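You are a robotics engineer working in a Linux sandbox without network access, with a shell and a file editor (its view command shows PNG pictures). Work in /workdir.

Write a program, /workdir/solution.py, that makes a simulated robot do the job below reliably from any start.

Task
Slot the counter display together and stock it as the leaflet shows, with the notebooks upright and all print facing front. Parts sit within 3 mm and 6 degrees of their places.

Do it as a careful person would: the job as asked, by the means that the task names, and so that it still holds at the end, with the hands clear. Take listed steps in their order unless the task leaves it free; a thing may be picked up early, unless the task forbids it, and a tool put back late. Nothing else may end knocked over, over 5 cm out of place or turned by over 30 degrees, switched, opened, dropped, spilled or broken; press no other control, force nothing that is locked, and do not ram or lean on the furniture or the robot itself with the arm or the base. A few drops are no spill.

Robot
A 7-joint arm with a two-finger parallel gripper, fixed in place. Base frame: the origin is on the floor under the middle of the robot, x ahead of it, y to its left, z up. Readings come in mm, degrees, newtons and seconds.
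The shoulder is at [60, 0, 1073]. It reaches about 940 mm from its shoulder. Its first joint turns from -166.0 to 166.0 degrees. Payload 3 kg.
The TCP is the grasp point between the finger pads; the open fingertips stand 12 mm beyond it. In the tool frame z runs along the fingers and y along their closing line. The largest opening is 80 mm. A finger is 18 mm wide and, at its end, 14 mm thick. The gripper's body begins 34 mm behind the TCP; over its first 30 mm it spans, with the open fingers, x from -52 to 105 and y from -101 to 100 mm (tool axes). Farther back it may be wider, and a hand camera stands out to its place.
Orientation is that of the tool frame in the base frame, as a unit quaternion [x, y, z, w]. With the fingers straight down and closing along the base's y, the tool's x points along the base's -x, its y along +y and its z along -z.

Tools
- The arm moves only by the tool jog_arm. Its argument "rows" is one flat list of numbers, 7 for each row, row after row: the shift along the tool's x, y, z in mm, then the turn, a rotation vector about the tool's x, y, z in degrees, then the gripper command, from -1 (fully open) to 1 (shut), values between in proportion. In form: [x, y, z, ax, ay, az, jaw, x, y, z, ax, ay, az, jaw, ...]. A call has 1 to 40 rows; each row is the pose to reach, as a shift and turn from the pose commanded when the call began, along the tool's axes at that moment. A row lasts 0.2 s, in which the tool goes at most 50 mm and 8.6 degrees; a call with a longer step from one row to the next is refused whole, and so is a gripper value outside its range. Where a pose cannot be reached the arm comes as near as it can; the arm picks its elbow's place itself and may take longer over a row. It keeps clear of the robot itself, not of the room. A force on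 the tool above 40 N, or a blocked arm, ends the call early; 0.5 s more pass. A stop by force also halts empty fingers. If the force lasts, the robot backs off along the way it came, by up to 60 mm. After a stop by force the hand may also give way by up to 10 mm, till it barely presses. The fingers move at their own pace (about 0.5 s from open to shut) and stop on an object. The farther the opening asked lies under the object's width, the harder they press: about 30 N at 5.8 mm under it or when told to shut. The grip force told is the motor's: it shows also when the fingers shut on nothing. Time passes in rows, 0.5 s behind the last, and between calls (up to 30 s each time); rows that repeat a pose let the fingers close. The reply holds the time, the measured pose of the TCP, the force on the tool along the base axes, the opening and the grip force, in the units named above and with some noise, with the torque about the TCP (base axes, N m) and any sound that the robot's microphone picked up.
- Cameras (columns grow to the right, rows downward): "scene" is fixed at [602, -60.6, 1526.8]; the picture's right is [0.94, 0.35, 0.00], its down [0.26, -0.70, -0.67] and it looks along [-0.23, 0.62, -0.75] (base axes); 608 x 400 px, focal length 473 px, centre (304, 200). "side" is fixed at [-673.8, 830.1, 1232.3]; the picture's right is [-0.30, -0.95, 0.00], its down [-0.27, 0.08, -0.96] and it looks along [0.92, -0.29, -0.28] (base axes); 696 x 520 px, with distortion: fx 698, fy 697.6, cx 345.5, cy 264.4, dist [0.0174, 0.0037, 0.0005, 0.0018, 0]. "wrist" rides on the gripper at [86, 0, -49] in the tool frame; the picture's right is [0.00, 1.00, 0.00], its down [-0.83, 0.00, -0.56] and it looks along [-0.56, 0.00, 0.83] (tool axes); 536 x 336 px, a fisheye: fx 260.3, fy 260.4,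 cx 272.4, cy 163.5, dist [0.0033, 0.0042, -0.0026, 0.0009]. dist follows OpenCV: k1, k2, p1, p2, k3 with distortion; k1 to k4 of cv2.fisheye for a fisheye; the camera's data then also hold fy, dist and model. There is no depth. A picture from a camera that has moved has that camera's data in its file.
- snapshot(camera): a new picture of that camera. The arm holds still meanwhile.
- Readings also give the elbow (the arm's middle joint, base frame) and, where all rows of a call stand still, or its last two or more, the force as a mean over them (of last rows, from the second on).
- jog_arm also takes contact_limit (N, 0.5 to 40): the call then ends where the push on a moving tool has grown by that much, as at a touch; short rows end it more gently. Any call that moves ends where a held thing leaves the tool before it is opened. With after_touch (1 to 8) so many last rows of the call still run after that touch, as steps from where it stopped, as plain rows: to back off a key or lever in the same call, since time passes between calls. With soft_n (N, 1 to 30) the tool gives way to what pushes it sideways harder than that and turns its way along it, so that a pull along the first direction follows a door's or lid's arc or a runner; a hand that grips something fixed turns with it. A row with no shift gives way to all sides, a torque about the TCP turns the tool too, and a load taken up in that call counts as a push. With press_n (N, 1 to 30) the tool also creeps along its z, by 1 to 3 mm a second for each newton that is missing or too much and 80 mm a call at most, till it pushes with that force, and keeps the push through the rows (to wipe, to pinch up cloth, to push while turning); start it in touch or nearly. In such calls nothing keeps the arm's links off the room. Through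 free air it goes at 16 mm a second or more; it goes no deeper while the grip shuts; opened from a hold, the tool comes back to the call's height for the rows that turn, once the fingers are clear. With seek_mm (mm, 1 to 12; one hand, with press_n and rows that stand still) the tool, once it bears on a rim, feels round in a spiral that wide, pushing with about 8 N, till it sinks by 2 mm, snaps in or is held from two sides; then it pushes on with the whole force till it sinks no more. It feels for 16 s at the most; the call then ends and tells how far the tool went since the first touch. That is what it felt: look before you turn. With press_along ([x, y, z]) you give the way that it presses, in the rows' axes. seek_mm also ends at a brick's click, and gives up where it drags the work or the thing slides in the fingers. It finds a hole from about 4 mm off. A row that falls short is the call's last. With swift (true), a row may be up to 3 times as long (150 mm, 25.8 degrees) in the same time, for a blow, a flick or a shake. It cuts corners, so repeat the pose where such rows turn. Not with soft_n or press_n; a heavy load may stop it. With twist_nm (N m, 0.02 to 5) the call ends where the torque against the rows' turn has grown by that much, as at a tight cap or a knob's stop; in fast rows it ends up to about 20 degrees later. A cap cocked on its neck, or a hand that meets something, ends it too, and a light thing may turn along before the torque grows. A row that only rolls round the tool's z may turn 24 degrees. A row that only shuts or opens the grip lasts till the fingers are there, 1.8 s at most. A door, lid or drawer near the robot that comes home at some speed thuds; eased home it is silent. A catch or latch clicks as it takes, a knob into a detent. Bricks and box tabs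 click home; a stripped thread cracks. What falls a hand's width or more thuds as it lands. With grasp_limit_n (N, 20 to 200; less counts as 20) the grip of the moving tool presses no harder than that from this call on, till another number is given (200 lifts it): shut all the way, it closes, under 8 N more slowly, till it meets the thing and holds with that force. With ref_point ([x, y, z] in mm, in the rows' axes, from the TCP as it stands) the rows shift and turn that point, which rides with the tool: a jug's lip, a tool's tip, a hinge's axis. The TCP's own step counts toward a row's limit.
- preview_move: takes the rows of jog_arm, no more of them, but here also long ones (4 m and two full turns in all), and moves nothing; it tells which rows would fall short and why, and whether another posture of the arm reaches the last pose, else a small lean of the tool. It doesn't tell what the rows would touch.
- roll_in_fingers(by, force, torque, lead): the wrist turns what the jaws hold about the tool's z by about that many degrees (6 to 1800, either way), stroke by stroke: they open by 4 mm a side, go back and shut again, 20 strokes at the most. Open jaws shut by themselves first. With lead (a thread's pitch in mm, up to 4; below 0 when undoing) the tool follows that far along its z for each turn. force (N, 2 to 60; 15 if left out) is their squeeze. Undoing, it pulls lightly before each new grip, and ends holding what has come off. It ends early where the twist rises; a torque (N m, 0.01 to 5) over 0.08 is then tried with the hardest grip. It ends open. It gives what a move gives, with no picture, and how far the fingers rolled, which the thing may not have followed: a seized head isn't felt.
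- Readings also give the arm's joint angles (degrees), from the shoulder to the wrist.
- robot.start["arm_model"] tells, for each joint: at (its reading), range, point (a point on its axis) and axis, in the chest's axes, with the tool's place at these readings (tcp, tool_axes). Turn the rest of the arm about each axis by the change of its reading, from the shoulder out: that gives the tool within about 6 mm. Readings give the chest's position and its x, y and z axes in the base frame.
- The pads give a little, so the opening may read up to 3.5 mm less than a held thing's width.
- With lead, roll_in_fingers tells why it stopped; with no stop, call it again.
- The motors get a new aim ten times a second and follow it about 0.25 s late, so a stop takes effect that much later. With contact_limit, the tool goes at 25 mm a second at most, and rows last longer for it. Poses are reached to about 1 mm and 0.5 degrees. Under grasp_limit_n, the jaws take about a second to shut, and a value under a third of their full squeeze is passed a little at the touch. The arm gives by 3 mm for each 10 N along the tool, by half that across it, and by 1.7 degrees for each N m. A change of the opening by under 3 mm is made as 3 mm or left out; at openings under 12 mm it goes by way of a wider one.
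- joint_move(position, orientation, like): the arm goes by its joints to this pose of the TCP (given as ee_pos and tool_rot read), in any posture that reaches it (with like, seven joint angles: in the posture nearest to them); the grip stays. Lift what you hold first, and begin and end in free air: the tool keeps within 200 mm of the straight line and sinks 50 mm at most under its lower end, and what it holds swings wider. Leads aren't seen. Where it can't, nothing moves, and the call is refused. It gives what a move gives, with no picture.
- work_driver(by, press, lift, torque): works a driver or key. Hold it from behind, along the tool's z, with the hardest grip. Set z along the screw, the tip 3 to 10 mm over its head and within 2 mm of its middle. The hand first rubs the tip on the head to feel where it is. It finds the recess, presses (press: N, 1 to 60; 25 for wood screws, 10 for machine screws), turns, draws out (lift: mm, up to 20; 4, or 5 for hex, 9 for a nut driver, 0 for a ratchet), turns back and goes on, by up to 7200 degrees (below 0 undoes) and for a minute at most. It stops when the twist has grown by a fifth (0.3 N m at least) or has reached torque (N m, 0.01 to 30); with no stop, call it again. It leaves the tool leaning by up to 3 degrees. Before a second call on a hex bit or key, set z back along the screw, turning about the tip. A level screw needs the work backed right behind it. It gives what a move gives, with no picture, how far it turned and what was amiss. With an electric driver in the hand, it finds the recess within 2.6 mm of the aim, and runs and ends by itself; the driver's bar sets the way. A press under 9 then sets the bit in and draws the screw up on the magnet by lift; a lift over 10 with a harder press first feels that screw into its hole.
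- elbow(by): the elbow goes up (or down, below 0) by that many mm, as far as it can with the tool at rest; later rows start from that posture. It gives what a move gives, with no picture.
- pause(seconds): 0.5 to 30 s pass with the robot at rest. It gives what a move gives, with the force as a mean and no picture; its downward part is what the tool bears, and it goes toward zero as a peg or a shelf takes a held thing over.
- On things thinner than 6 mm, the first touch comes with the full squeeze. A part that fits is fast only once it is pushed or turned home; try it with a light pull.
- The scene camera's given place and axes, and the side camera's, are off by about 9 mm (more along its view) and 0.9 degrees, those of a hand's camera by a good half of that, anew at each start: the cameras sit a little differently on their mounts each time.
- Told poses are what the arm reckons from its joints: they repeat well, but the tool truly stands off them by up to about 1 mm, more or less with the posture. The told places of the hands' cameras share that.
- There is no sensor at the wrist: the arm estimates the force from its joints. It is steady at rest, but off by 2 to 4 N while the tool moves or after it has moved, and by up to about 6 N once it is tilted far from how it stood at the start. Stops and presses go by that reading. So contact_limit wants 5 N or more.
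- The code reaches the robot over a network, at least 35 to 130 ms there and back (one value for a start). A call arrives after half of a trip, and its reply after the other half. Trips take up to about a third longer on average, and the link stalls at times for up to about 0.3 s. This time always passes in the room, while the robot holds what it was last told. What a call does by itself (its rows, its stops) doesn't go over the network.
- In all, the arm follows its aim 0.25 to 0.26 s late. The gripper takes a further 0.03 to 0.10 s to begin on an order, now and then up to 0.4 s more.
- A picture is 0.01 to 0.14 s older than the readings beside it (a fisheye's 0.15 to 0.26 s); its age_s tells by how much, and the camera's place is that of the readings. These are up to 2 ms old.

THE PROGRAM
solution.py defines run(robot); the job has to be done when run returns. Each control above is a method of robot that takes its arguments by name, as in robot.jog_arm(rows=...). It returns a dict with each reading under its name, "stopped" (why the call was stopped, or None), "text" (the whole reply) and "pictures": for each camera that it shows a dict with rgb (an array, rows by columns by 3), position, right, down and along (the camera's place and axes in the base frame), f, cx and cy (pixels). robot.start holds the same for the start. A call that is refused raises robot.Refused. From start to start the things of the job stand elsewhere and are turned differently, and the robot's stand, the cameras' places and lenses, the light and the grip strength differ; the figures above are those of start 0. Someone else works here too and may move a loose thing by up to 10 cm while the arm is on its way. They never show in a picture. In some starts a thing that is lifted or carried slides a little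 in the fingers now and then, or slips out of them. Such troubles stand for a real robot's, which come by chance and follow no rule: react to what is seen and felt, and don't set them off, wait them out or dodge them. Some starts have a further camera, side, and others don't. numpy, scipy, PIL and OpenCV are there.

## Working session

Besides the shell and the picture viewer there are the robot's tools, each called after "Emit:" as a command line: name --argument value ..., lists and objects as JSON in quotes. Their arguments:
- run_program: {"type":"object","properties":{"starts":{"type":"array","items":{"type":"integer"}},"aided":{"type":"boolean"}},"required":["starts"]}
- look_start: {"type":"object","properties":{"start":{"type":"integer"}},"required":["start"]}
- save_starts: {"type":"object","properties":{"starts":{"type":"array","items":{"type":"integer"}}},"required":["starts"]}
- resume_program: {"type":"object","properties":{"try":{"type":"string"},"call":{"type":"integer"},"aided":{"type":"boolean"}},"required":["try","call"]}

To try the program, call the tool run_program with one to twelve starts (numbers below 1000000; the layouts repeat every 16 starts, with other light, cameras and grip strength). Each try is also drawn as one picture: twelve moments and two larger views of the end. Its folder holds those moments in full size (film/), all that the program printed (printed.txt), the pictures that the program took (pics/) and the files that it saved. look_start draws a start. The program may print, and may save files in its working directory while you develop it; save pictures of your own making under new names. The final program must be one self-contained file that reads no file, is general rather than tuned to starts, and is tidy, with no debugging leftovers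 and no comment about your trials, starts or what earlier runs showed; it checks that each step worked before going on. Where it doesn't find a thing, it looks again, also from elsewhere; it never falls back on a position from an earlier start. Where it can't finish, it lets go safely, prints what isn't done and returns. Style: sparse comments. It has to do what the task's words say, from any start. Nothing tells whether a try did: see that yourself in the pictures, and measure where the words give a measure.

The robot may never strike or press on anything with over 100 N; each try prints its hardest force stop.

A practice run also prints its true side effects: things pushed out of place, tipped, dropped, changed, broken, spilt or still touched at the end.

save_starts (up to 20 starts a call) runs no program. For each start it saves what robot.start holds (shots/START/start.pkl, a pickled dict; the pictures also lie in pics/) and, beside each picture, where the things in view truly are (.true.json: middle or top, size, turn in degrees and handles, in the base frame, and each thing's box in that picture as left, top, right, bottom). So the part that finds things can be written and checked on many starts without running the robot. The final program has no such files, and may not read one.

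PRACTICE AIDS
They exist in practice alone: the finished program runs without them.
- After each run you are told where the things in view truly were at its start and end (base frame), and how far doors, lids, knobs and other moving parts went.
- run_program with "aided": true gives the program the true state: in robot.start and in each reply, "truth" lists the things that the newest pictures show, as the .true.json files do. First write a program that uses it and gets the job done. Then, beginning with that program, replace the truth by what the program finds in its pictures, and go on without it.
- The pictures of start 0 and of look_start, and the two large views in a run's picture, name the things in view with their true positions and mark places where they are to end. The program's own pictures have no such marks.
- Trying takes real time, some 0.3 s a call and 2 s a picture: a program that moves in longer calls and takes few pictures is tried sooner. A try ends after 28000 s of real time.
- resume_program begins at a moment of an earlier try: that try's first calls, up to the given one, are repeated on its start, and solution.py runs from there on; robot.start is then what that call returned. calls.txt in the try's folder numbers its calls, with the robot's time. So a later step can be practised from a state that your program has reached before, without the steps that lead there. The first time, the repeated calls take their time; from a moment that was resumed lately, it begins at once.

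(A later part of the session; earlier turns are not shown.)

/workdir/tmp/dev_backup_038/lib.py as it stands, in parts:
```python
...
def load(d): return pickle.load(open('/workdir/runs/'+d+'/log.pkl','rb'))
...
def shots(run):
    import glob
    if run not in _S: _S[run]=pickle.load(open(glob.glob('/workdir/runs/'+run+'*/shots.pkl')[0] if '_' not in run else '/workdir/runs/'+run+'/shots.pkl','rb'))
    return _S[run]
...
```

```bash
cd /workdir/dev; python - <<'E'
import pickle
s=pickle.load(open('/workdir/runs/038_start128/shots.pkl','rb'))
for i in range(0,66,3):
    t=s[i]['truth']
    print(i,[ (x.get('centre'),x.get('yaw'),x.get('tilt')) for x in t if 'side' in x.get('name','')])
E
cat p2_vis.py p3_find.py
```

```text
0 [([485.0, 350.0, 807.0], -66.0, 0), ([533.0, 244.0, 807.0], -66.0, 0)]
3 [([485.0, 350.0, 807.0], -66.0, 0), ([533.0, 244.0, 807.0], -66.0, 0)]
6 [([485.0, 350.0, 807.0], -66.0, 0), ([533.0, 244.0, 807.0], -66.0, 0)]
9 [([343.0, 373.0, 742.0], -87.0, 90), ([533.0, 244.0, 807.0], -66.0, 0)]
12 [([343.0, 373.0, 742.0], -87.0, 90), ([533.0, 244.0, 807.0], -66.0, 0)]
15 [([343.0, 373.0, 742.0], -87.0, 90), ([533.0, 244.0, 807.0], -66.0, 0)]
18 [([343.0, 373.0, 742.0], -87.0, 90), ([533.0, 244.0, 807.0], -66.0, 0)]
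21 [([343.0, 373.0, 742.0], -87.0, 90), ([533.0, 244.0, 807.0], -66.0, 0)]
24 [([453.0, 314.0, 757.0], -72.0, 105), ([533.0, 244.0, 807.0], -66.0, 0)]
27 [([453.0, 314.0, 757.0], -72.0, 105), ([533.0, 244.0, 807.0], -66.0, 0)]
30 [([622.0, 111.0, 742.0], -45.0, 90), ([535.0, 245.0, 807.0], -66.0, 4)]
33 [([622.0, 111.0, 742.0], -45.0, 90), ([535.0, 245.0, 807.0], -66.0, 4)]
36 [([479.0, 349.0, 874.0], -66.0, 1), ([535.0, 245.0, 807.0], -66.0, 4)]
39 [([483.0, 353.0, 807.0], -66.0, 0), ([535.0, 245.0, 807.0], -66.0, 4)]
42 [([483.0, 353.0, 807.0], -66.0, 0), ([535.0, 245.0, 807.0], -66.0, 4)]
45 [([386.0, 444.0, 807.0], 135.0, 0), ([529.0, 242.0, 807.0], -67.0, 4)]
48 [([386.0, 444.0, 807.0], 135.0, 0), ([529.0, 242.0, 807.0], -67.0, 3)]
51 [([386.0, 444.0, 807.0], 135.0, 0), ([529.0, 242.0, 807.0], -67.0, 4)]
54 [([386.0, 444.0, 807.0], 135.0, 0), ([529.0, 242.0, 807.0], -67.0, 4)]
57 [([386.0, 444.0, 807.0], 135.0, 0), ([529.0, 242.0, 807.0], -67.0, 4)]
60 [([386.0, 444.0, 807.0], 135.0, 0), ([529.0, 242.0, 807.0], -67.0, 4)]
63 [([386.0, 444.0, 807.0], 135.0, 0), ([529.0, 242.0, 807.0], -67.0, 4)]


# ---------------------------------------------------------------- seeing

class Lens:
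    """The wrist camera's error on its mount, as a pose in the camera's frame."""

    def __init__(self):
        self.local, self.rest = np.eye(4), None


class View:
    """One picture of the wrist camera, with the pose of the hand that took it."""

    def __init__(self, picture, lens, hand, opening):
        self.image = picture["rgb"].astype(np.float32)
        self.lens, self.hand, self.opening = lens, hand, opening
        self.told = pose(picture["position"])
        u, _, vt = np.linalg.svd(np.array([picture["right"], picture["down"], picture["along"]], float).T)
        self.told[:3, :3] = u @ vt
        self.focal = np.array([picture["f"], picture.get("fy", picture["f"])])
        self.centre = np.array([picture["cx"], picture["cy"]])
        self.dist = picture["dist"]

    @property
    def camera(self):
        return self.told @ self.lens.local

    def project(self, points):
        q = carry(inverse(self.camera), points)
        r = np.hypot(q[..., 0], q[..., 1]) + 1e-9
        angle = np.arctan2(r, q[..., 2])
        bent = angle * np.polyval(list(self.dist[::-1]) + [1], np.minimum(angle, 1.3) ** 2)
        return q[..., :2] * (bent / r)[..., None] * self.focal + self.centre

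    def rays(self, uv):
        q = (uv - self.centre) / self.focal
        angle = bent = np.linalg.norm(q, axis=-1, keepdims=True)
        for _ in range(3):
            angle = bent / np.polyval(list(self.dist[::-1]) + [1], angle ** 2)
        return np.concatenate([unit(q) * np.sin(angle), np.cos(angle)], -1) @ self.camera[:3, :3].T

    def inside(self, uv, margin=4):
        height, width = self.image.shape[:2]
        in_circle = np.linalg.norm((uv - self.centre) / self.focal, axis=-1) < 1.02
        return in_circle & (uv > margin).all(-1) & (uv < (width - 1 - margin, height - 1 - margin)).all(-1)

    def sample(self, uv, image=None):
        uv = uv.astype(np.float32)
        return cv2.remap(self.image if image is None else image, uv[..., 0], uv[..., 1], cv2.INTER_LINEAR,
                         borderMode=cv2.BORDER_REPLICATE)


class Edges:
    """The edges that some bodies should show in a view, and the picture's profile across each.

    Offsets are in pixels, which are widened for what is closer than NEAR unless the hand holds it.
    """
    STEP, NEAR = 0.25, 140.0

    def __init__(self, scene, view, bodies, reach):
        self.view, self.bodies, self.hand = view, bodies, scene.hand
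        scene.set_hand(view.hand, view.opening)
        eye, pixel = view.camera[:3, 3], 1 / view.focal[0]
        near = np.array([1 if b.within(scene.hand) else self.NEAR for b in bodies])
        samples = [b.edge_points(eye, 4 * pixel, n) for b, n in zip(bodies, near)]
        self.owner = np.concatenate([np.full(len(p), k) for k, (p, _) in enumerate(samples)])
        self.local = np.vstack([p for p, _ in samples])
        tangent = np.vstack([t @ b.world[:3, :3].T for b, (_, t) in zip(bodies, samples)])
        points = self.points()
        across = np.cross(unit(points - eye), tangent)
        keep = np.flatnonzero(view.inside(view.project(points)) & (np.linalg.norm(across, axis=1) > 0.1))
        points, across, tangent = points[keep], unit(across[keep]), tangent[keep]

        distance, rays, known = np.linalg.norm(points - eye, axis=1), unit(points - eye), scene.known()
        scale = np.maximum(near[self.owner[keep]] / distance, 1)[:, None]
        seen = cast(known, eye, rays)[0] > distance - 0.5
        sides = (cast(known, eye, unit(rays + k * pixel * scale * across)) for k in (-0.9, 0.9))
        depths, _, materials, normals = zip(*sides)
        seen &= np.abs(np.array(depths) - distance).min(0) < 6 * pixel * scale[:, 0] * distance
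        left, right = (PALETTE[m] * (0.78 + 0.22 * n[:, 2:].clip(-0.5, 1)) for m, n in zip(materials, normals))
        crease = materials[0] == materials[1]
        change = np.where(crease[:, None], 0.2 * left * ((normals[0] * normals[1]).sum(1) < 0.6)[:, None], right - left)
        contrast = np.linalg.norm(change, axis=1) / ((left + right).mean(1) / 2 + 15)
        use = seen & (contrast > 0.2)
        self.owner, self.local = self.owner[keep[use]], self.local[keep[use]]
        points, across, tangent, change, contrast, crease, scale = (
            v[use] for v in (points, across, tangent, change, contrast, crease, scale))
        self.weight = np.minimum(contrast / 0.8, 1)

        self.uv = view.project(points)
        along = unit(view.project(points + 0.1 * tangent) - self.uv)
        normal = along[:, ::-1] * (-1, 1)
        normal *= np.sign(((view.project(points + 0.1 * across) - self.uv) * normal).sum(1))[:, None]
        self.normal, self.offsets = normal / scale, np.arange(-reach - 3, reach + 3.01, self.STEP)
        self.slope = self.strength = np.zeros((0, len(self.offsets)))
        if len(points):
            track = self.uv[:, None] + self.offsets[:, None] * (normal * scale)[:, None]
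            profile = sum(view.sample(track + k * along[:, None]) for k in (-0.8, 0, 0.8)) / 3
            gradient = gaussian_filter1d(profile, 0.6 / self.STEP, axis=1, order=1) / self.STEP
            level = gaussian_filter1d(profile.mean(2), 1.5 / self.STEP, axis=1) + 15
            self.slope = (gradient * unit(change)[:, None]).sum(2)
            self.slope[crease] = np.abs(self.slope[crease])
            agreement = (self.slope / (np.linalg.norm(gradient, axis=2) + 1e-3)).clip(0, 1)
            self.strength = (self.slope * agreement / level / contrast[:, None] / 0.2).clip(0, 1) * view.inside(track, 1)

    def points(self):
        self.hand.local, points = self.view.hand, np.zeros_like(self.local)
        for k, body in enumerate(self.bodies):
            points[self.owner == k] = carry(body.world, self.local[self.owner == k])
        return points

    def shifts(self):
        return ((self.view.project(self.points()) - self.uv) * self.normal).sum(1)

    def jacobian(self, thing, pivot):
        """Pixels across each edge for each mm and degree that a body, or the lens, moves in its frame."""
        points = self.points()
        if isinstance(thing, Lens):
            frame, follows = self.view.camera, -np.ones(len(points))
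        else:
            frame, follows = thing.world @ pose(pivot), np.array([b.within(thing) for b in self.bodies])[self.owner]
        here = self.view.project(points)
        slopes = np.stack([((self.view.project(points + 0.01 * axis) - here) * self.normal).sum(1) * 100
                           for axis in frame[:3, :3].T], 1)
        arms = carry(inverse(frame), points)
        return np.c_[slopes, np.radians(np.cross(arms, slopes))] * follows[:, None]

    def match(self, window):
        """The nearest fitting edge in the picture for each point: its offset and how sure it is."""
        slope, expected = self.slope, self.shifts()
        peak = np.zeros(slope.shape, bool)
        peak[:, 1:-1] = (slope[:, 1:-1] >= slope[:, :-2]) & (slope[:, 1:-1] > slope[:, 2:])
        away = (self.offsets - expected[:, None]) / window
        best = (peak * self.strength * np.exp(-away ** 2 / 2) * (np.abs(away) < 2)).argmax(1).clip(1, slope.shape[1] - 2)
        row = np.arange(len(best))
        a, b, c = (slope[row, best + k] for k in (-1, 0, 1))
        found = self.offsets[best] + self.STEP * (0.5 * (a - c) / np.minimum(a - 2 * b + c, -1e-6)).clip(-1, 1)
        sure = self.strength[row, best] * peak[row, best] * (np.abs(away[row, best]) < 2)
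        return found, np.where(sure > 0.2, sure, 0)

    def support(self, body=None):
        """The share of the expected edges that the picture shows where they should be."""
        found, sure = self.match(1.0)
        weight = self.weight * (1 if body is None else self.owner == self.bodies.index(body))
        good = (sure > 0.25) & (np.abs(found - self.shifts()) < 0.9)
        return (weight * good).sum() / (weight.sum() + 2)


def nudge(thing, step, pivot=(0, 0, 0)):
    thing.local = thing.local @ pose(pivot) @ pose(step[:3], step[3:]) @ pose(-np.asarray(pivot))


def search(scene, view, body, spans, pivot=(0, 0, 0), reach=24):
    """Moves a body to where its edges fit best, within spans of shift and turn."""
    edges = Edges(scene, view, scene.group(body), reach)
    if len(edges.uv) < 8:
        return
    pick = np.linspace(0, len(edges.uv) - 1, min(len(edges.uv), 500)).astype(int)
    jacobian = edges.jacobian(body, pivot)[pick]
    pixels = np.sqrt((jacobian ** 2).mean(0)) * spans
    axes = [np.linspace(-s, s, 2 * int(np.clip(np.ceil(n / 0.9), 1, 14)) + 1) if s else [0] for s, n in zip(spans, pixels)]
    steps = np.array(list(itertools.product(*axes)), np.float32)
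    strength = gaussian_filter1d(edges.strength[pick], 0.5 / edges.STEP, axis=1) * edges.weight[pick, None]
    strength[:, [0, -1]] = 0
    index = np.rint((steps @ jacobian.T.astype(np.float32) - edges.offsets[0]) / edges.STEP).astype(np.int32)
    score = strength[np.arange(len(pick)), index.clip(0, len(edges.offsets) - 1)].sum(1)
    score *= 1 - 0.04 * np.linalg.norm(steps / np.maximum(spans, 1e-6), axis=1)
    nudge(body, steps[score.argmax()], pivot)


def offset(thing, pivot=(0, 0, 0)):
    """How far a part is shifted at pivot, and turned, from its rest pose."""
    return twist(pose(-np.asarray(pivot)) @ inverse(thing.rest) @ thing.local @ pose(pivot))


def refine(scene, views, freedom, windows=(2.0, 1.0, 0.7), pivot=(0, 0, 0), also=()):
    """Fits poses to the edges in the views. freedom gives each thing's likely error in shift and turn."""
    things = list(freedom)
    bodies = [b for b in scene.known() if any(b.within(t) for t in things)] + list(also)
    sigma = np.maximum(np.concatenate([freedom[t] for t in things]), 1e-3)
    total = np.concatenate([np.zeros(6) if t.rest is None else offset(t, pivot) for t in things])
    for window in windows:
        sets = [Edges(scene, view, bodies, 2 * window + 1) for view in views]
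        jacobian = np.vstack([np.hstack([e.jacobian(t, pivot) for t in things]) for e in sets])
        matches = [e.match(window) for e in sets]
        gap = np.concatenate([found for found, _ in matches])
        weight = np.concatenate([sure * e.weight for (_, sure), e in zip(matches, sets)])
        step = np.zeros(len(sigma))
        for _ in range(6):
            w = weight / (1 + ((gap - jacobian @ step) / (0.5 * window)) ** 2) / 0.6 ** 2
            normal = jacobian.T @ (jacobian * w[:, None]) + np.diag(sigma ** -2)
            step = np.linalg.solve(normal, jacobian.T @ (w * gap) - total / sigma ** 2)
        total += step
        for thing, part in zip(things, step.reshape(-1, 6)):
            nudge(thing, part, pivot)
    return sets


TONE = np.array([[1, 1, 1], [3, 0, -3], [-1.5, 3, -1.5]], np.float32) / 3
KINDS = {"edge": "holder", "face": "holder", "post": "holder", "pages": "plinth", "slot": "plinth"}
CELL = 6.0
MOUNT = (4, 4, 7, 0.6, 0.6, 0.6)


def tones(view):
    """Log brightness and two log colour ratios of each pixel, taken against the table's, and how washed out it is."""
    image = cv2.GaussianBlur(view.image, (0, 0), 0.8)
    logs = np.log(image + 8) @ TONE.T
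    ring = np.array([[polar(a, r, TABLE) for r in range(380, 900, 15)] for a in range(0, 360, 2)])
    uv = view.project(ring)
    ground = view.sample(uv, logs)[view.inside(uv)]
    table = np.median(ground[ground[:, 1] <= np.quantile(ground[:, 1], 0.25)], 0)
    for _ in range(3):
        table = np.median(ground[(np.abs(ground - table) <= (0.6, 0.07, 0.07)).all(1)], 0)
    return logs - table, ((image.mean(2) - 230) / 15).clip(0, 1)


def likenesses(view):
    """For each kind of surface, how much each pixel looks like it, from 0 to 1."""
    tone, washed = tones(view)
    likes = {}
    for kind in ("table", "plinth", "holder", "orange", "green", "blue", "red", "black"):
        centre = TONE @ np.log((np.array(COLOURS[kind]) + 8) / (np.array(COLOURS["table"]) + 8))
        darker, lighter = {"table": (-0.6, 0.3), "holder": (-0.2, 0.7), "plinth": (-0.2, 0.1)}.get(kind, (-0.5, 0))
        away, hue = tone - centre, centre * (0, 1, 1)
        away -= away[..., :1].clip(darker, lighter) * (1, 0.1 * (kind == "table"), 0)
        away -= (away @ hue / (hue @ hue + 1e-6)).clip(-0.1, 0.3)[..., None] * hue
        spread = np.array([0.35, 0.07, 0.05]) + np.array([0, 0.1, 0.1]) * np.linalg.norm(hue)
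        likes[kind] = np.exp(-0.5 * ((away / spread) ** 2).sum(-1)) * (1 - washed) + washed * (kind == "plinth")
    total = sum(likes.values()) + 0.1
    likes = {kind: (1.1 * like / total).astype(np.float32) for kind, like in likes.items()}
    busy = cv2.blur(np.abs(tone[..., 0] - cv2.blur(tone[..., 0], (7, 7))), (21, 21))
    likes["paper"] = (1.3 * cv2.blur(likes["plinth"], (5, 5)) * (busy / 0.06).clip(0, 1)).astype(np.float32)
    return likes


def unhidden(scene, view, base):
    """A mask of the pixels where base could show."""
    scene.set_hand(view.hand, view.opening)
    covered = np.zeros(view.image.shape[:2], np.uint8)
    for body in (b for b in scene.known() if b.within(scene.hand) or (base is scene.leaflet and b is not base)):
        for solid in body.solids:
            outline = cv2.convexHull(view.project(carry(body.world, solid.corners)).astype(np.int32))
            cv2.fillConvexPoly(covered, outline, 1)
    return 1 - cv2.dilate(covered, np.ones((9, 9), np.uint8)).astype(np.float32)


def template(scene, base, eye):
    """Points on a standing thing and on the table round it, with what each should look like from eye."""
    bodies = scene.group(base)
    lo, hi = base.corners.min(0) - 10, base.corners.max(0) + 10
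    ring = [(x, y, 0) for x in np.linspace(lo[0], hi[0], 25) for y in (lo[1], hi[1])]
    ring += [(x, y, 0) for y in np.linspace(lo[1], hi[1], 25) for x in (lo[0], hi[0])]
    if base is scene.leaflet:
        ring = [p for p in ring if p[1] < 100]
    points = np.vstack([carry(b.world, b.skin) for b in bodies] + [carry(base.world, ring)])
    if base is scene.leaflet:
        points = points[points[:, 2] < TABLE + 130]
    distance = np.linalg.norm(points - eye, axis=1)
    depth, _, material, _ = cast(bodies, eye, unit(points - eye))
    kinds = np.array([KINDS.get(m, m) for m in MATERIALS])[material]
    seen = np.abs(depth - distance) < 1
    seen[:-len(ring)] &= kinds[:-len(ring)] != "table"
    local, entries = carry(inverse(base.world), points), []
    for kind in np.unique(kinds[seen]):
        mine = local[seen & (kinds == kind)]
        count = min(len(mine), 60 if kind == "table" else int(4 * np.sqrt(len(mine))))
        entries += [(kind, p) for p in mine[np.random.default_rng(0).permutation(len(mine))[:count]]]
    return entries


def candidates(scene, views, base, entries, centre, span, count):
    """The best few places and headings on the table for a template."""
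    half, margin = int(span / CELL), int(270 / CELL)
    ticks = np.arange(-half - margin, half + margin + 1) * CELL
    grid = np.stack(np.meshgrid(centre[0] + ticks, centre[1] + ticks, indexing="ij"), -1)
    likes, masks = [likenesses(v) for v in views], [unhidden(scene, v, base) for v in views]

    @functools.cache
    def projected(level):
        points = np.dstack([grid, np.full(grid.shape[:2], TABLE + level)])
        return [(uv, v.inside(uv) * v.sample(uv, mask)) for v, mask in zip(views, masks) for uv in [v.project(points)]]

    @functools.cache
    def chart(kind, level):
        levels = (0, 24) if kind == "table" else (level,)  # a thing hides the table behind its foot
        total = sum(np.max([v.sample(projected(z)[k][0], likes[k][kind]) for z in levels], 0) * projected(level)[k][1]
                    for k, v in enumerate(views))
        return ((total + 0.03) / (sum(seen for _, seen in projected(level)) + 0.1)).astype(np.float32)

    places = np.array([p for _, p in entries])
    _, groups, counts = np.unique([kind for kind, _ in entries], return_inverse=True, return_counts=True)
    yaws, size = np.arange(0, 360, 5), 2 * half + 1
    score = np.zeros((len(yaws), size, size), np.float32)
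    for layer, yaw in zip(score, yaws):
        cells = np.rint(carry(standing(0, 0, 0, yaw), places)[:, :2] / CELL).astype(int) + margin
        sums = np.zeros((len(counts), size, size), np.float32)
        for (kind, p), group, (i, j) in zip(entries, groups, cells):
            sums[group] += chart(kind, round(p[2] / 12) * 12)[i:i + size, j:j + size]
        layer += np.exp(np.average(np.log(sums / counts[:, None, None] + 0.1), 0, counts)) - 0.1
        if base is scene.leaflet:  # it is set up to be read from the robot's side
            layer *= np.abs(wrap(bearing(grid[margin:-margin, margin:-margin].transpose(2, 0, 1)) - yaw - 90)) < 45
    found = []
    for _ in range(count):
        k, i, j = np.unravel_index(score.argmax(), score.shape)
        found.append((score[k, i, j], standing(*grid[i + margin, j + margin], TABLE, yaws[k])))
        score[(k + np.arange(-2, 3)) % len(yaws), max(i - 3, 0):i + 4, max(j - 3, 0):j + 4] = 0
    return found


def find(scene, views, base, calibrated=True):
    """Searches the views for a thing that stands on the table; tells whether it was found."""
    before, lens = base.local, views[0].lens
    if before is None:
        base.local = standing(0, 0, TABLE)
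        eye = np.array([0, 0 if base is scene.plinth else -300 if base is scene.leaflet else -150, TABLE + 420])
        centre, span = np.mean([v.hand[:2, 3] for v in views], 0), 620
    else:
        eye, centre, span = views[-1].camera[:3, 3], before[:2, 3], 170
    mount, results = lens.local, []
    for colour_score, guess in candidates(scene, views, base, template(scene, base, eye), centre, span, 8):
        base.local = guess
        view = min(views, key=lambda v: np.linalg.norm(v.project(guess[:3, 3] + (0, 0, 30)) - v.centre))
        search(scene, view, base, (14, 14, 0, 0, 0, 6))
        freedom = {base: (10, 10, 0, 0, 0, 5)} | ({} if calibrated else {lens: MOUNT})
        edges, = refine(scene, [view], freedom, (3, 2, 1))
        results.append((edges.support(), colour_score, base.local))
        lens.local = mount
    support, colour_score, best = max(results, key=lambda r: r[0] + r[1])
    note("find", base.name, [r[:2] for r in results])  #D
    found = support > 0.5 and colour_score > 0.4
    base.local = best if found else before
    return found
```

```bash
cd /workdir/dev; cat p3_loose.py; cat x4.txt; cat hooks.txt; cat build.py
```

```text
# ---------------------------------------------------------------- finding a fallen part

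NEIGHBOURS = (0, 0), (1, 0), (-1, 0), (0, 1), (0, -1)
FLIPS = (0, 0, 0), (180, 0, 0), (0, 180, 0), (0, 0, 180)


def tone_of(colours):
    return np.log((np.asarray(colours) + 8) / (np.array(COLOURS["table"]) + 8)) @ TONE.T


def resemblance(tone, centre, darker, lighter):
    away, hue = tone - centre, centre * (0, 1, 1)
    away[..., 0] -= away[..., 0].clip(darker, lighter)
    away -= ((away * hue).sum(-1) / ((hue * hue).sum(-1) + 1e-6)).clip(-0.25, 0.3)[..., None] * hue
    spread = np.array([0.2, 0.06, 0.045]) + np.array([0, 0.1, 0.1]) * np.linalg.norm(hue, axis=-1, keepdims=True)
    return np.exp(-0.5 * ((away / spread) ** 2).sum(-1))


def table_votes(views, points):
    """How much more the points look like the table than like something else."""
    return sum(view.sample(uv, likenesses(view)["table"] - 0.5) * view.inside(uv) for view in views for uv in [view.project(points)])


def fit_edge(views, edge, stages):
    """Moves a frame, with y outwards, onto the table's edge."""
    line = np.outer(np.arange(-500, 501, 10), (1, 0, 0))
    for shift, turn, half in stages:
        frames = [edge @ standing(0, y, 0, yaw) for y in np.linspace(-shift, shift, 31) for yaw in np.linspace(-turn, turn, 31)]
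        inner, outer = (table_votes(views, np.array([carry(frame, line + (0, y, 0)) for frame in frames])) for y in (-half, half))
        edge = frames[(inner - outer).sum(1).argmax()]
    return edge


def table_top(scene, views):
    """A frame on the table's front edge, and in it the least and greatest x and y of what the views show of the table."""
    ticks = np.arange(-1100, 1101, 8.0)
    grid = np.dstack([*np.meshgrid(ticks, ticks), np.full((len(ticks),) * 2, TABLE)])
    top = cv2.morphologyEx((table_votes(views, grid) > 0.4).astype(np.uint8), cv2.MORPH_OPEN, np.ones((5, 5)))
    taken = np.any([(np.abs(carry(inverse(b.world), grid)) < b.corners.max(0)).all(-1) for b in scene.bases[:3]], 0)
    _, labels = cv2.connectedComponents(cv2.dilate(top | taken, np.ones((7, 7))))
    seen = grid[np.isin(labels, labels[taken]) & (top | taken > 0)]
    lines = ConvexHull(seen[:, :2]).equations
    distances = lines @ np.r_[SHOULDER[:2], 1]
    out = lines[distances.argmax(), :2]
    edge = standing(*SHOULDER[:2] - distances.max() * out, TABLE, np.degrees(np.arctan2(-out[0], out[1])))
    edge = fit_edge(views, edge, ((90, 15, 6), (9, 1.5, 3)))
    x, y, _ = carry(inverse(edge), seen).T
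    return edge, (x[y < 0].min(), y.min()), (x[y < 0].max(), 0)


def table_margin(table, points):
    """How far inside the table's edges the points are."""
    edge, lo, hi = table
    local = carry(inverse(edge), points)[..., :2]
    return np.minimum(local - lo, hi - local).min(-1)


class Clues:
    """What a view shows that the known things do not explain: patches of a part's colour, and edges."""

    def __init__(self, scene, view, part):
        scene.set_hand(view.hand, view.opening)
        self.view, self.eye = view, view.camera[:3, 3]
        height, width = view.image.shape[:2]
        uv = np.stack(np.meshgrid(np.arange(0.5, width, 2), np.arange(0.5, height, 2)), -1)
        rays, known = view.rays(uv), scene.known()
        depth, owner, material, normal = (a.reshape(uv.shape[:2] + a.shape[1:]) for a in cast(known, self.eye, rays.reshape(-1, 3)))
        full, washed = tones(view)
        tone = view.sample(uv, full)
        off_table = (owner < 0) & (table_margin(scene.table, self.eye + depth[..., None] * rays) < 0)
        unknown = off_table | (material == MATERIALS.index("paper")) | ~view.inside(uv)

        expected = np.zeros_like(tone)
        surface = material + 100 * (owner + 1) + 10000 * np.rint(normal + 1) @ (1, 3, 9)
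        for label in np.unique(surface):
            mine = surface == label
            usual = tone_of(PALETTE[material[mine][0]])
            alike = mine & ~unknown & (resemblance(tone, usual, -1.0, 0.3) > 0.3) if mine.sum() > 150 else mine & False
            expected[mine] = np.median(tone[alike], 0) if alike.sum() > 100 else usual - (0.3 * (normal[mine][0, 2] < 0.5), 0, 0)
        usual = np.max([resemblance(tone, np.roll(expected, shift, (0, 1)), -0.5, 0.25) for shift in NEIGHBOURS], 0)
        own = part.colour
        like = resemblance(tone, tone_of(COLOURS[own]), -1.2 if own == "face" else -0.6, 0.2)
        colour = np.log((like + 0.12) / (np.where(unknown, like, usual) + 0.12)) / 2

        dx, dy = (cv2.Sobel(full * (1, 2.5, 2.5), cv2.CV_64F, *d, scale=1 / 8) for d in ((1, 0), (0, 1)))
        xx, yy, xy = (dx * dx).sum(2), (dy * dy).sum(2), (dx * dy).sum(2)
        strength = np.sqrt(xx + yy) + 1e-6
        edge = np.dstack([strength ** 2, xx - yy, 2 * xy]) / strength[..., None] ** 2 * ((strength - 0.03) / 0.07).clip(0, 1)[..., None]
        explained = np.max([(surface != np.roll(surface, shift, (0, 1))) | (np.abs(depth - np.roll(depth, shift, (0, 1))) > 12)
                            for shift in NEIGHBOURS], 0)
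        edge = view.sample(uv, cv2.blur(edge, (2, 2)).astype(np.float32)) * (~unknown * (1 - 0.8 * explained))[..., None]
        self.maps = np.dstack([colour, edge[..., 1:]]).astype(np.float32)
        self.depth = depth.astype(np.float32)
        self.blur(0.5)

    def blur(self, sigma):
        maps = self.maps.copy()
        maps[..., 0] = np.maximum(maps[..., 0], maps[..., 0] / max(sigma, 1) ** 2)
        self.soft = np.dstack([cv2.GaussianBlur(maps, (0, 0), sigma) * np.float32([1, *[max(sigma, 1)] * 2]), self.depth])

    def read(self, points):
        """The picture places of points, and the clues there; none where a point is hidden."""
        uv = self.view.project(points)
        values = cv2.remap(self.soft, (uv.astype(np.float32) - 0.5) / 2, None, cv2.INTER_LINEAR)
        return uv, values[..., :3] * (np.linalg.norm(points - self.eye, axis=-1) < values[..., 3] + 6)[..., None]


def outline_and_face(part, count=64):
    """Points round a part's outline and over its face, in its middle plane."""
    solids = part.solids[:1] if part.colour == "orange" else part.solids
    mask, y = np.zeros((300, 260), np.uint8), np.mean([s.corners[:, 1].mean() for s in solids])
    for solid in solids:
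        cv2.fillConvexPoly(mask, cv2.convexHull(np.rint(solid.corners[:, ::2] + (130, 20)).astype(np.int32)), 1)
    mask = cv2.morphologyEx(mask, cv2.MORPH_CLOSE, np.ones((7, 7)))
    ring = cv2.findContours(mask, cv2.RETR_EXTERNAL, cv2.CHAIN_APPROX_NONE)[0][0][:, 0]
    lo, size = ring.min(0), np.ptp(ring, axis=0)
    cells = np.rint(size / np.sqrt(mask.sum() / count)).astype(int)
    face = lo + (np.argwhere(np.ones(cells)) + 0.5) / cells * size
    face = face[mask[tuple(face.astype(int).T[::-1])] > 0]
    return [np.insert(p - (130.0, 20), 1, y, axis=1) for p in (ring[np.arange(count) * len(ring) // count], face)]


def pose_scores(clues, outline, face, turns, places):
    points = np.vstack([outline, face]) @ turns.transpose(0, 2, 1) + places[:, None]
    n, score = len(outline), -0.15 * (TABLE - points[..., 2].min(1)).clip(0)
    for clue in clues:
        uv, values = clue.read(points)
        along = np.roll(uv[:, :n], 1, 1) - np.roll(uv[:, :n], -1, 1)
        length = np.linalg.norm(along, axis=2)
        x, y = along.transpose(2, 0, 1) / (length + 1e-6)
        edges = (((y * y - x * x) * values[:, :n, 1] - 2 * x * y * values[:, :n, 2]) * length).sum(1) / (length.sum(1) + 60)
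        facing = np.abs((turns[:, :, 1] * unit(points.mean(1) - clue.eye)).sum(1))
        score += (facing + 0.1) * values[:, n:, 0].mean(1) + edges * (0.4 + 0.6 * facing.clip(0, 0.3) / 0.3)
    return score / len(clues)


def likely_poses(clues, part, last, count=5):
    """Lets many guessed poses climb towards the clues, and gives the best that differ."""
    outline, face = outline_and_face(part)
    middle, rng = face.mean(0), np.random.default_rng(0)
    outline, face = outline - middle, face - middle
    for clue in clues:
        clue.blur(2)
    spots = rng.uniform((-260, -260, 0), (260, 260, 150), (200, 200, 3)) + (*last[:2, 3], TABLE)
    values = np.mean([clue.read(spots)[1] for clue in clues], 0).reshape(-1, 3)
    chance = np.exp(18 * values[:, 0].clip(None, 0.35))
    places = spots.reshape(-1, 3)[rng.choice(len(chance), 6000, p=chance / chance.sum())]
    angles = rng.uniform(0, 360, (len(places), 3))
    angles[:, 1:] = np.where(rng.random((len(places), 2)) < 0.7, angles[:, 1:] // 90 * 90, angles[:, 1:])
    turns = Rotation.from_euler("ZXY", angles, degrees=True).as_matrix()
    turns[:1000] = last[:3, :3] @ Rotation.from_euler("z", rng.normal(0, 12, (1000, 1)), degrees=True).as_matrix()
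    places[:500] = rng.normal(carry(last, middle), 15, (500, 3)) * (1, 1, 0) + np.outer(TABLE + middle[2] + rng.uniform(0, 40, 500), (0, 0, 1))
    for keep, sigma, stride, rounds in ((6000, 4, 14, 1), (1500, 4, 12, 14), (400, 2.5, 7, 30), (120, 1.3, 4, 60), (40, 0.7, 2, 80)):
        for clue in clues:
            clue.blur(sigma)
        turns, places = turns[:keep], places[:keep]
        score = pose_scores(clues, outline, face, turns, places)
        for _ in range(rounds):
            step = rng.normal(0, stride, (keep, 6)) * (rng.random((keep, 6)) < 0.5)
            flips = np.array(FLIPS)[rng.choice(4, keep, p=(0.88, 0.04, 0.04, 0.04))]
            new_turns = turns @ Rotation.from_rotvec(0.8 * step[:, 3:] + flips, degrees=True).as_matrix()
            new_places = places + (turns @ step[:, :3, None])[..., 0]
            new_score = pose_scores(clues, outline, face, new_turns, new_places)
            better = new_score > score
            turns[better], places[better], score[better] = new_turns[better], new_places[better], new_score[better]
        order = np.argsort(-score)
        turns, places, score = turns[order], places[order], score[order]
    found = []
    for turn, place, value in zip(turns, places, score):
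        m = pose(place - turn @ middle)
        m[:3, :3] = turn
        if all(np.linalg.norm(place - carry(other, middle)) > 10 or abs(turn[:, 1] @ other[:3, 1]) < 0.98 for _, other in found):
            found.append((value, m))
    return [m for _, m in found[:count]]


def label_contrast(scene, views, book):
    """How much paler than the cover a notebook is where the labels at its foot should be."""
    paler, contrast = unit(tone_of(COLOURS["paper"]) - tone_of(COLOURS[book.colour])) * (1, 2.5, 2.5), []
    for view, (side, label, cover) in itertools.product(views, ((-1, (14, 20, 26, 32), (-24, -16, -8, 0)), (1, (-6, 0, 4, 10), (-26, -20, 24, 30)))):
        points, eye = carry(book.world, [(x, side * 4.2, z) for x in label + cover for z in (10, 12.5, 15)]), view.camera[:3, 3]
        scene.set_hand(view.hand, view.opening)
        distance, uv = np.linalg.norm(points - eye, axis=1), view.project(points)
        if (cast(scene.known(), eye, unit(points - eye))[0] > distance - 0.5).all() and view.inside(uv).all():
            paleness = (tone_of(view.sample(uv[None])[0]) @ paler).reshape(2, -1).mean(1)
            contrast.append((paleness[0] - paleness[1], abs(unit(points[0] - eye) @ book.world[:3, 1])))
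    return sum(c * w for c, w in contrast) / (sum(w for _, w in contrast) + 0.1)


def fit_loose(scene, views, part, freedom=(6, 6, 6, 5, 5, 5), windows=(5, 3, 2, 1)):
    sets = refine(scene, views, {part: freedom}, windows, part.middle)
    return np.average([edges.support() for edges in sets], weights=[edges.weight.sum() + 1 for edges in sets])


def settle(scene, views, part, support):
    """Levels a part that seems to lie or stand squarely, if the views agree."""
    free, up = part.local, part.local[2, :3]
    axis = np.eye(3)[np.abs(up).argmax()] * np.sign(up[np.abs(up).argmax()])
    if up @ axis < 0.985 or part is scene.header:
        return
    nudge(part, (0, 0, 0, *np.degrees(np.cross(axis, up))), part.middle)
    height = carry(part.local, part.corners)[:, 2].min() - TABLE
    part.local = shifted(part.local, z=-height * (height < 4))
    upward = np.abs(axis)
    if fit_loose(scene, views, part, (*(3 - 3 * upward * (height < 4)), *(3 * upward)), (2, 1, 1)) < support - 0.04 - 0.1 * (height < 4):
        part.local = free


def find_loose(scene, views, part, last):
    """Searches the views for a part that has fallen from the pose last; tells whether it was found."""
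    part.put(None, None)
    outline, face = outline_and_face(part)
    clues, fits = [Clues(scene, view, part) for view in views], []
    for guess in likely_poses(clues, part, last):
        for flip in FLIPS:
            part.local = guess
            nudge(part, (0, 0, 0, *flip), (outline.min(0) + outline.max(0)) / 2)
            support = fit_loose(scene, views, part)
            score = pose_scores(clues, outline, face, part.local[None, :3, :3], part.local[None, :3, 3])[0]
            labels = label_contrast(scene, views, part) if part in scene.notebooks else 0
            turned = np.linalg.norm(twist(inverse(last) @ part.local)[3:])
            sunk = max(TABLE - 6 - carry(part.local, part.corners)[:, 2].min(), 0)
            note("fit", support, score, labels, turned, part.local[2, :3])  #D
            fits.append((support + score / 2 + np.clip(labels, -0.4, 0.4) / 2 - turned / 5000 - sunk / 40, support, part.local))
        value, support, part.local = max(fits, key=lambda fit: fit[0])
        if value > 1.2 and support > 0.7:
            break
    if value < 0.65 or support < 0.55:
        part.local = None
        return False
    settle(scene, views, part, support)
    note("loose", value, support, part.local[2, :3], carry(part.local, part.middle))  #D
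    return True
# practice drops during the real job
X_CHANCE, X_HEADER = 0.28, 0.3
_transfer, _close_on, _getattr = Job.transfer, Job.close_on, Spy.__getattr__


def x_transfer(self, step):
    rng = STATE.setdefault('rng', np.random.default_rng(int(abs(self.scene.plinth.local[0, 3]) * 100)))
    seen = STATE.setdefault('seen', set())
    STATE['arm_drop'] = step.part not in seen and rng.random() < (X_HEADER if step.part.name == "header" else X_CHANCE) and int(rng.integers(3, 30))
    seen.add(step.part)
    try:
        _transfer(self, step)
    finally:
        STATE['drop'] = STATE['arm_drop'] = None


def x_close_on(self, part, hold):
    _close_on(self, part, hold)
    STATE['drop'] = STATE.pop('arm_drop', None)


def x_getattr(self, name):
    f = _getattr(self, name)
    if name != 'jog_arm': return f

    def call(**k):
        rows, left = np.reshape(k['rows'], (-1, 7)), STATE.get('drop')
        if not left or 'contact_limit' in k: return f(**k)
        if left >= len(rows):
            STATE['drop'] = max(left - len(rows), 1)
            return f(**k)
        rows = np.vstack([rows[:left + 2], rows[[min(left + 1, len(rows) - 1)] * 2]])
        rows[left:, 6] = 0.65
        STATE['drop'] = None
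        f(rows=rows.ravel().tolist())
        r = f(rows=[0, 0, 0, 0, 0, 0, 1.0] * 3)
        note("X drop", STATE['part'], r['ee_pos'], "shot", len(SHOTS))
        return dict(r, stopped="a held thing left the tool")
    return call


Job.transfer, Job.close_on, Spy.__getattr__ = x_transfer, x_close_on, x_getattr


# ================================================================ dev hooks
import pickle, time


def fmt(a):
    if isinstance(a, str) or a is None: return str(a)
    if isinstance(a, (float, np.floating)): return '%.2f' % a
    if isinstance(a, (list, tuple, np.ndarray)): return '[' + ' '.join(fmt(x) for x in a) + ']'
    return str(a)


class Stop(Exception): pass


NOTES, SHOTS, STATE = [], [], {}
LOUD = ("=====", "end", "stop!")


def note(*a):
    line = ' '.join(map(fmt, a))
    NOTES.append(line)
    if a[0] in LOUD and a[0] != "=====": print(STATE.get('part', ''), line)
    if a[0] == "=====": STATE['part'] = a[1]


TRUE_NAMES = {"plinth": "display plinth", "header": "header sign"}


def truth_check(job, truth):
    T = truth['things'] if isinstance(truth, dict) else truth
    out = []
    for b in job.scene.known():
        name = TRUE_NAMES.get(b.name, "display notebook" if "notebook" in b.name else b.name)
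        mine = [t for t in T if t['name'] == name]
        if not mine or b.name == "leaflet" or b.parent is job.scene.hand and job.scene.hand.local is None: continue
        mid = (b.corners.min(0) + b.corners.max(0)) / 2
        if "notebook" in b.name: mid[0] = 0
        c = carry(b.world, mid)
        t = min(mine, key=lambda t: np.linalg.norm(t['centre'] - c))
        d = (t['centre'] - c) @ b.world[:3, :3]
        if len(mine) < (4 if "notebook" in name else 2 if "side" in name else 1) and np.linalg.norm(d) > 40: continue
        key = id(b)
        if np.linalg.norm(d - STATE.get(key, 0)) > 2.5:
            STATE[key] = d
            out.append('%s off %s tilt %s' % (b.name, fmt(d.round(1)), t.get('tilt')))
    if out: note("TRUTH", len(SHOTS) - 1, '; '.join(out))


class Spy:
    def __init__(self, robot):
        self._r, self.start, self.Refused, self.n = robot, robot.start, robot.Refused, 0

    def __getattr__(self, name):
        f = getattr(self._r, name)

        def call(**k):
            r = f(**k)
            self.n += 1
            self.last = r
            if 'heard' in r['text']: note("heard", self.n, [l for l in r['text'].split('\n') if 'heard' in l])
            return r
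        return call


_look, _run = Arm.look, run


def look(self):
    view = _look(self)
    job, r = STATE['job'], self.robot.last
    job.scene.set_hand(view.hand, view.opening)
    bodies = job.scene.bases + job.scene.parts + [job.scene.hand]
    pic = dict(r['pictures']['wrist'])
    pic['rgb'] = cv2.imencode('.png', pic['rgb'])[1]
    SHOTS.append(dict(last_held=self.last_held, mount=self.mount, table=job.scene.table, done=[bodies.index(b) for b in job.done], dragged={bodies.index(b): m for b, m in job.dragged.items()}, jaw=self.jaw, pic=pic, hand=view.hand, opening=view.opening, lens=self.lens.local, truth=r.get('truth'), call=self.robot.n,
                      state=[(bodies.index(b.parent) if b.parent else None, b.local, b.rest) for b in bodies], reading={k: v for k, v in self.reading.items() if k not in ('pictures', 'truth', 'text')}))
    note("look", len(SHOTS) - 1, "call", self.robot.n, "t", self.reading['t'], view.hand[:3, 3])
    if r.get('truth') and STATE.get('part'): truth_check(job, r['truth'])
    return view


Arm.look = look


def run(robot):
    job = STATE['job'] = Job(Spy(robot))
    t = time.time()
    try:
        job.run()
    finally:
        note("end", job.robot.n, "calls", len(SHOTS), "pictures", job.arm.reading['t'], "s; real", time.time() - t, "cpu", time.process_time())
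        open('notes.txt', 'w').write('\n'.join(NOTES) + '\n')
        pickle.dump(SHOTS, open('shots.pkl', 'wb'))
import sys,os,re
D=os.path.dirname(os.path.abspath(__file__))
s=''.join(open(D+'/'+f).read() for f in sorted(os.listdir(D)) if re.match(r'p\d_.*\.py$',f))
if sys.argv[1:]==['final']:
    s=''.join(l for l in s.splitlines(True) if not l.rstrip().endswith('#D'))
else:
    s+=open(D+'/hooks.txt').read()
    for f in sys.argv[1:]: s+='\n'+open(D+'/'+f).read()
compile(s,'solution.py','exec')
open('/workdir/solution.py','w').write(s); print(len(s.splitlines()),'lines')
```

```bash
cd /workdir/dev; grep -v "^choose\|^fit\|^track" ../runs/038_start132/notes.txt | awk '/X drop black/{f=1} f' | cut -c1-200 | head -70; grep -n "out of reach" ../runs/038_start132/calls.txt | head -5; cat t42.py t43.py t44.py
```

```text
X drop black notebook [371.20 443.10 1048.10] shot 59
trouble the black notebook has slipped out of the fingers
===== black notebook 631.70
look 59 call 281 t 636.20 [297.63 484.74 1045.07]
look 60 call 284 t 640.80 [327.17 381.13 1045.87]
look 61 call 287 t 645.40 [435.40 388.34 1045.17]
look 62 call 290 t 649.90 [409.57 488.46 1044.25]
loose 1.51 0.74 [0.06 -0.98 0.20] [484.72 392.95 761.92]
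look 63 call 294 t 666.50 [421.92 448.51 1045.14]
TRUTH 63 black notebook off [0.30 1.20 2.10] tilt 78
look 64 call 297 t 671.10 [429.44 341.43 1045.85]
look 65 call 300 t 675.70 [537.06 325.82 1045.35]
look 66 call 303 t 680.20 [532.90 430.19 1043.94]
look 67 call 307 t 690.50 [562.98 148.73 1079.75]
look 68 call 310 t 697.30 [314.68 396.13 1080.15]
look 69 call 312 t 700.10 [137.44 572.93 1080.53]
edge [-0.00 -0.47 0.00 0.00 0.00 0.03] 391.81 135.23
plan slide [0.06 -0.98 0.20] [485.10 392.89 762.08] [3.00 -16.25 63.50 -69.28 -69.28 -69.28]
travel 335.00 2 2
look 70 call 316 t 710.60 [483.17 394.48 1076.49]
way 2 35.91
look 71 call 318 t 715.00 [481.99 394.06 798.10]
close 0.90
slid [483.00 396.20 777.80] [-1.80 -0.80 9.40]
slid [423.60 325.90 777.60] [0.60 4.60 8.10]
slid [399.10 295.80 777.90] [0.10 3.30 6.80]
look 72 call 327 t 739.70 [339.96 351.11 1044.57]
TRUTH 72 book holder off [1.60 -71.40 -0.00] tilt 0
look 73 call 330 t 744.50 [344.79 244.98 1045.86]
look 74 call 333 t 749.00 [450.25 224.23 1045.97]
look 75 call 336 t 753.60 [449.54 328.16 1043.88]
find book holder [[0.56 0.84] [0.66 0.83] [0.39 0.82] [0.38 0.81] [0.29 0.78] [0.39 0.77] [0.27 0.77] [0.22 0.77]]
expected 0.72 [3.79 3.32 4.96 2.16 -6.98 2.84]
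plan drag [0.03 -0.97 0.23] [407.29 294.17 762.00] [678.48 234.38 740.00 0.00 0.00 -32.95]
drag book holder [124.80 -36.39] [0.00 -90.00 23.00 180.00 -0.00 0.00] 10.00
travel 335.00 2 2
look 76 call 340 t 789.40 [505.77 195.66 1075.68]
TRUTH 76 book holder off [2.10 -0.80 0.00] tilt 0; side board off [2.10 -0.80 -0.00] tilt 2; tall cross board off [0.20 2.90 0.00] tilt 0
way 2 67.15
look 77 call 342 t 793.20 [502.71 194.27 802.82]
drag True [-3.80 -0.50 0.60] 20.80
look 78 call 352 t 819.80 [346.57 353.30 1044.47]
look 79 call 355 t 824.60 [350.07 246.16 1045.77]
elbow [76.30 -18.80 -42.00 137.50 -24.30 59.40 -76.20]
look 80 call 359 t 830.10 [456.41 224.30 1045.32]
elbow [84.10 -10.30 -43.40 133.30 -10.70 46.70 -167.70]
look 81 call 363 t 835.90 [456.17 328.67 1044.79]
expected 0.07 [6.71 4.99 -10.49 1.11 -3.48 -6.04]
loose 1.57 0.67 [0.00 -1.00 0.05] [490.79 268.49 749.97]
look 82 call 367 t 852.40 [439.62 334.58 1045.64]
elbow [40.20 -13.60 -7.80 136.10 -1.90 65.20 1.90]
look 83 call 371 t 858.50 [426.92 229.91 1044.83]
look 84 call 374 t 863.20 [529.75 192.82 1045.19]
look 85 call 377 t 867.80 [544.35 294.97 1044.96]
plan slide [0.00 -1.00 0.06] [491.37 268.69 751.30] [3.00 -16.25 63.50 -90.00 -0.00 -0.00]
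travel 335.00 2 2
look 86 call 381 t 877.40 [490.32 269.87 1074.77]
way 2 62.20
look 87 call 383 t 881.80 [491.25 267.95 787.13]
close 0.95
slid [490.20 269.40 765.00] [-4.30 -0.50 7.80]
slid [492.20 299.90 764.10] [-2.50 1.50 8.20]
look 88 call 390 t 898.60 [438.14 365.08 1045.03]
look 89 call 393 t 903.10 [431.27 257.25 1045.47]
look 90 call 396 t 907.70 [535.03 225.61 1045.50]
look 91 call 399 t 912.20 [544.55 328.45 1043.91]
expected 0.73 [1.58 -2.04 -0.79 -3.54 -0.22 2.82]
plan slide [-0.00 -1.00 -0.00] [492.18 298.17 744.05] [3.00 -16.25 63.50 -90.00 -0.00 -0.00]
travel 335.00 2 2
look 92 call 403 t 922.50 [492.50 298.24 1074.59]
# worlds from the ends of runs: t42.py RUN... -> /workdir/tmp/worlds2.pkl
from lib import *
import lib,pickle; lib.DEBUG=False
try: W=pickle.load(open('/workdir/tmp/worlds2.pkl','rb'))
except Exception: W={}
for run in sys.argv[1:]:
    S=shots(run); sc,v=replay(run,len(S)-1); sc.table=S[-1]['table']; B=sc.bases+sc.parts
    part=[p for p in sc.parts if p.parent is None][0]
    if part.local is None:
        views=[replay(run,j,Scene(),v.lens)[1] for j in range(len(S)-4,len(S))]
        print(find_loose(sc,views,part,S[-1]['last_held']))
    print(run,part.name,part.local[2,:3],true_off(sc,v,part))
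    W[run[-3:]]=dict(state=[(B.index(b.parent) if b.parent else None,b.local,b.rest) for b in B],part=B.index(part),table=sc.table,done=S[-1]['done'])
pickle.dump(W,open('/workdir/tmp/worlds2.pkl','wb'))
from t33 import *
W2=pickle.load(open('/workdir/tmp/worlds2.pkl','rb'))
def world2(k):
    w=W2[k]; sc=Scene(); B=sc.bases+sc.parts
    for b,(p,l,r) in zip(B,w['state']): b.parent=None if p is None else B[p]; b.local=l; b.rest=r
    sc.table=w['table']; j=job_of(sc); part=B[w['part']]; j.done=[B[i] for i in w['done']]
    return j,[s for s in j.steps if s.part is part][0]
def topview(j,extra=()):
    sc=j.scene; E=inverse(sc.table[0]); im=np.full((450,800,3),255,np.uint8)
    P=lambda p:(carry(E,p)[...,:2]*(-.55,.55)+(400,330)).astype(np.int32)
    lo,hi=sc.table[1:]; cv2.polylines(im,[P(carry(sc.table[0],[(lo[0],lo[1],0),(hi[0],lo[1],0),(hi[0],0,0),(lo[0],0,0)]))],True,(0,0,0))
    for b in sc.known():
        for s in b.solids: cv2.polylines(im,[cv2.convexHull(P(carry(b.world,s.corners)))],True,(0,0,255) if b.parent is None and b not in sc.bases else (120,80,0))
    for b,m in extra:
        for s in b.solids: cv2.polylines(im,[cv2.convexHull(P(carry(m,s.corners)))],True,(0,180,0))
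    for r in (400,700): cv2.circle(im,tuple(P(SHOULDER)),int(r*.55),(200,200,200))
    return im
if __name__=='__main__':
    ims=[]
    for k in sys.argv[1:]:
        j,step=world2(k); part=step.part; up=np.sign(part.world[2,1]); cloud=j.cloud(part,0)
        t=time.time(); sp=j.edge_spots(step,up); print(k,'spots',len(sp),'%.1fs'%(time.time()-t))
        print(' edge holds',[round(j.hold_clearance(part,h,cloud),1) for h in edge_holds(part)])
        print(' press',len(press_holds(part)),[round(clearance(part.world@h,cloud),1) for h,o in press_holds(part)][:12])
        for f in (j.regrasp_plan,j.slide_plan):
            t=time.time(); r=f(step); print(' ',f.__name__,bool(r),'%.1fs'%(time.time()-t))
        ims.append(topview(j,[(part,m) for m in sp[:3]]))
    montage(ims,2)
from t43 import *
for k in sys.argv[1:]:
    j,step=world2(k); print(k,step.part.name,chain(j,step),flush=True)
```

```bash
cd /workdir/dev; grep -v "^choose\|^fit\|^track" ../runs/038_start132/notes.txt | awk '/look 92/{f=1} f' | cut -c1-200 | head -50; python t42.py 038_start126 038_start129 038_start132 038_start135; python t43.py 126 129 132 135
```

```text
look 92 call 403 t 922.50 [492.50 298.24 1074.59]
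TRUTH 92 green notebook off [-2.50 2.80 -0.60] tilt 0
way 2 50.30
look 93 call 405 t 926.80 [492.89 298.32 780.32]
close 0.95
slid [493.10 298.30 760.90] [-4.00 0.00 7.60]
slid [485.40 281.60 761.00] [-1.20 -1.50 7.80]
slid [471.50 254.30 760.90] [-3.70 3.20 6.70]
slid [469.10 249.60 761.00] [-2.70 2.60 6.80]
slid [453.70 216.30 760.90] [-4.30 -1.00 8.90]
slid [453.30 215.90 761.00] [-3.30 3.20 8.50]
elbow [65.90 -17.40 -27.90 139.90 0.10 54.90 95.00]
look 94 call 417 t 964.50 [405.94 285.95 1045.09]
TRUTH 94 book holder off [4.80 -2.00 0.00] tilt 0
elbow [52.10 -26.10 -22.10 146.00 -9.70 66.50 8.60]
look 95 call 421 t 970.30 [388.11 180.23 1044.43]
elbow [45.10 -16.30 -23.50 139.10 -17.50 57.20 -81.80]
look 96 call 425 t 976.30 [487.29 138.91 1044.46]
look 97 call 428 t 981.00 [509.73 240.39 1044.56]
expected 0.81 [6.98 -0.13 4.05 0.28 -13.18 0.32]
plan slide [-0.00 -1.00 0.00] [456.96 208.87 744.05] [3.00 -16.25 63.50 0.00 127.28 127.28]
travel 335.00 2 2
look 98 call 432 t 989.40 [456.55 209.27 1075.14]
TRUTH 98 book holder off [1.80 0.60 0.00] tilt 0
way 2 63.08
look 99 call 434 t 993.60 [455.99 208.39 780.14]
TRUTH 99 green notebook off [1.60 2.90 -0.60] tilt 0
close 0.95
slid [458.00 209.90 760.90] [-5.00 -0.80 8.20]
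slid [453.80 215.10 760.90] [-1.40 -0.90 6.90]
look 100 call 442 t 1013.80 [405.28 284.44 1045.26]
look 101 call 445 t 1018.30 [386.87 179.13 1045.19]
look 102 call 448 t 1022.90 [487.31 136.83 1045.11]
elbow [77.90 -12.90 -48.60 134.50 -14.50 46.90 -164.80]
look 103 call 452 t 1028.40 [509.35 238.30 1044.31]
expected 0.79 [0.25 -0.22 0.91 -0.05 0.11 -0.46]
plan scoop [0.00 -1.00 -0.00] [452.25 214.40 744.05] 
travel 335.00 2 2
look 104 call 457 t 1040.40 [425.64 182.31 1075.17]
TRUTH 104 medium cross board off [0.40 3.30 -0.00] tilt 0; black notebook off [-1.40 0.10 0.50] tilt 90
way 2 42.61
look 105 call 459 t 1044.70 [426.08 181.62 792.29]
close 0.91
scoop [152.50 -34.60 -124.50 159.60 36.80 -29.40 25.60] [284.90 -39.90 1306.00] [218.91 93.14 1343.19] 408.88
taken [-1.50 -0.44 0.36 0.20 0.52 -0.30] 34.60 [164.60 -24.00 -125.20 144.30 78.00 -15.60 -2.60]
travel 176.35 2 2
stop out of reach [497.10 243.50 915.80] [-3.10 1.50 0.20]
trouble the arm fell short
===== black notebook 1061.20
travel 176.35 2 2
038_start126 red notebook [-0. -1. -0.] [-0.56  0.3  -0.05]
True
038_start129 black notebook [ 1.  0. -0.] [ 19.89  13.1  -24.3 ]
038_start132 black notebook [ 0. -1. -0.] [ 0.7  -1.35 -0.05]
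038_start135 tall cross board [0.15 0.95 0.27] [-0.28 -1.08 -0.61]
126 spots 6 0.8s
 edge holds []
 press 120 [np.float64(1.2), np.float64(3.8), np.float64(7.2), np.float64(-1.1), np.float64(1.2), np.float64(3.8), np.float64(6.9), np.float64(-4.0), np.float64(14.9), np.float64(-4.0), np.float64(7.2), np.float64(-1.1)]
  regrasp_plan False 0.0s
  slide_plan False 2.6s
129 spots 7 1.1s
 edge holds []
 press 12 [np.float64(-1.7), np.float64(-1.7), np.float64(-1.7), np.float64(-1.7), np.float64(-1.7), np.float64(-1.7), np.float64(-1.7), np.float64(-1.7), np.float64(-1.7), np.float64(-1.7), np.float64(-1.7), np.float64(-1.7)]
  regrasp_plan True 3.1s
  slide_plan False 0.1s
132 spots 5 1.3s
 edge holds []
 press 120 [np.float64(40.7), np.float64(40.7), np.float64(38.3), np.float64(38.3), np.float64(40.7), np.float64(40.7), np.float64(43.6), np.float64(38.9), np.float64(43.6), np.float64(38.9), np.float64(38.3), np.float64(38.3)]
  regrasp_plan False 0.0s
  slide_plan True 1.9s
135 spots 5 0.7s
 edge holds []
 press 400 [np.float64(21.3), np.float64(21.3), np.float64(-6.1), np.float64(-6.1), np.float64(-18.5), np.float64(-18.5), np.float64(-44.7), np.float64(-44.7), np.float64(-44.7), np.float64(-44.7), np.float64(9.9), np.float64(32.9)]
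  regrasp_plan False 0.0s
  slide_plan False 2.5s
```

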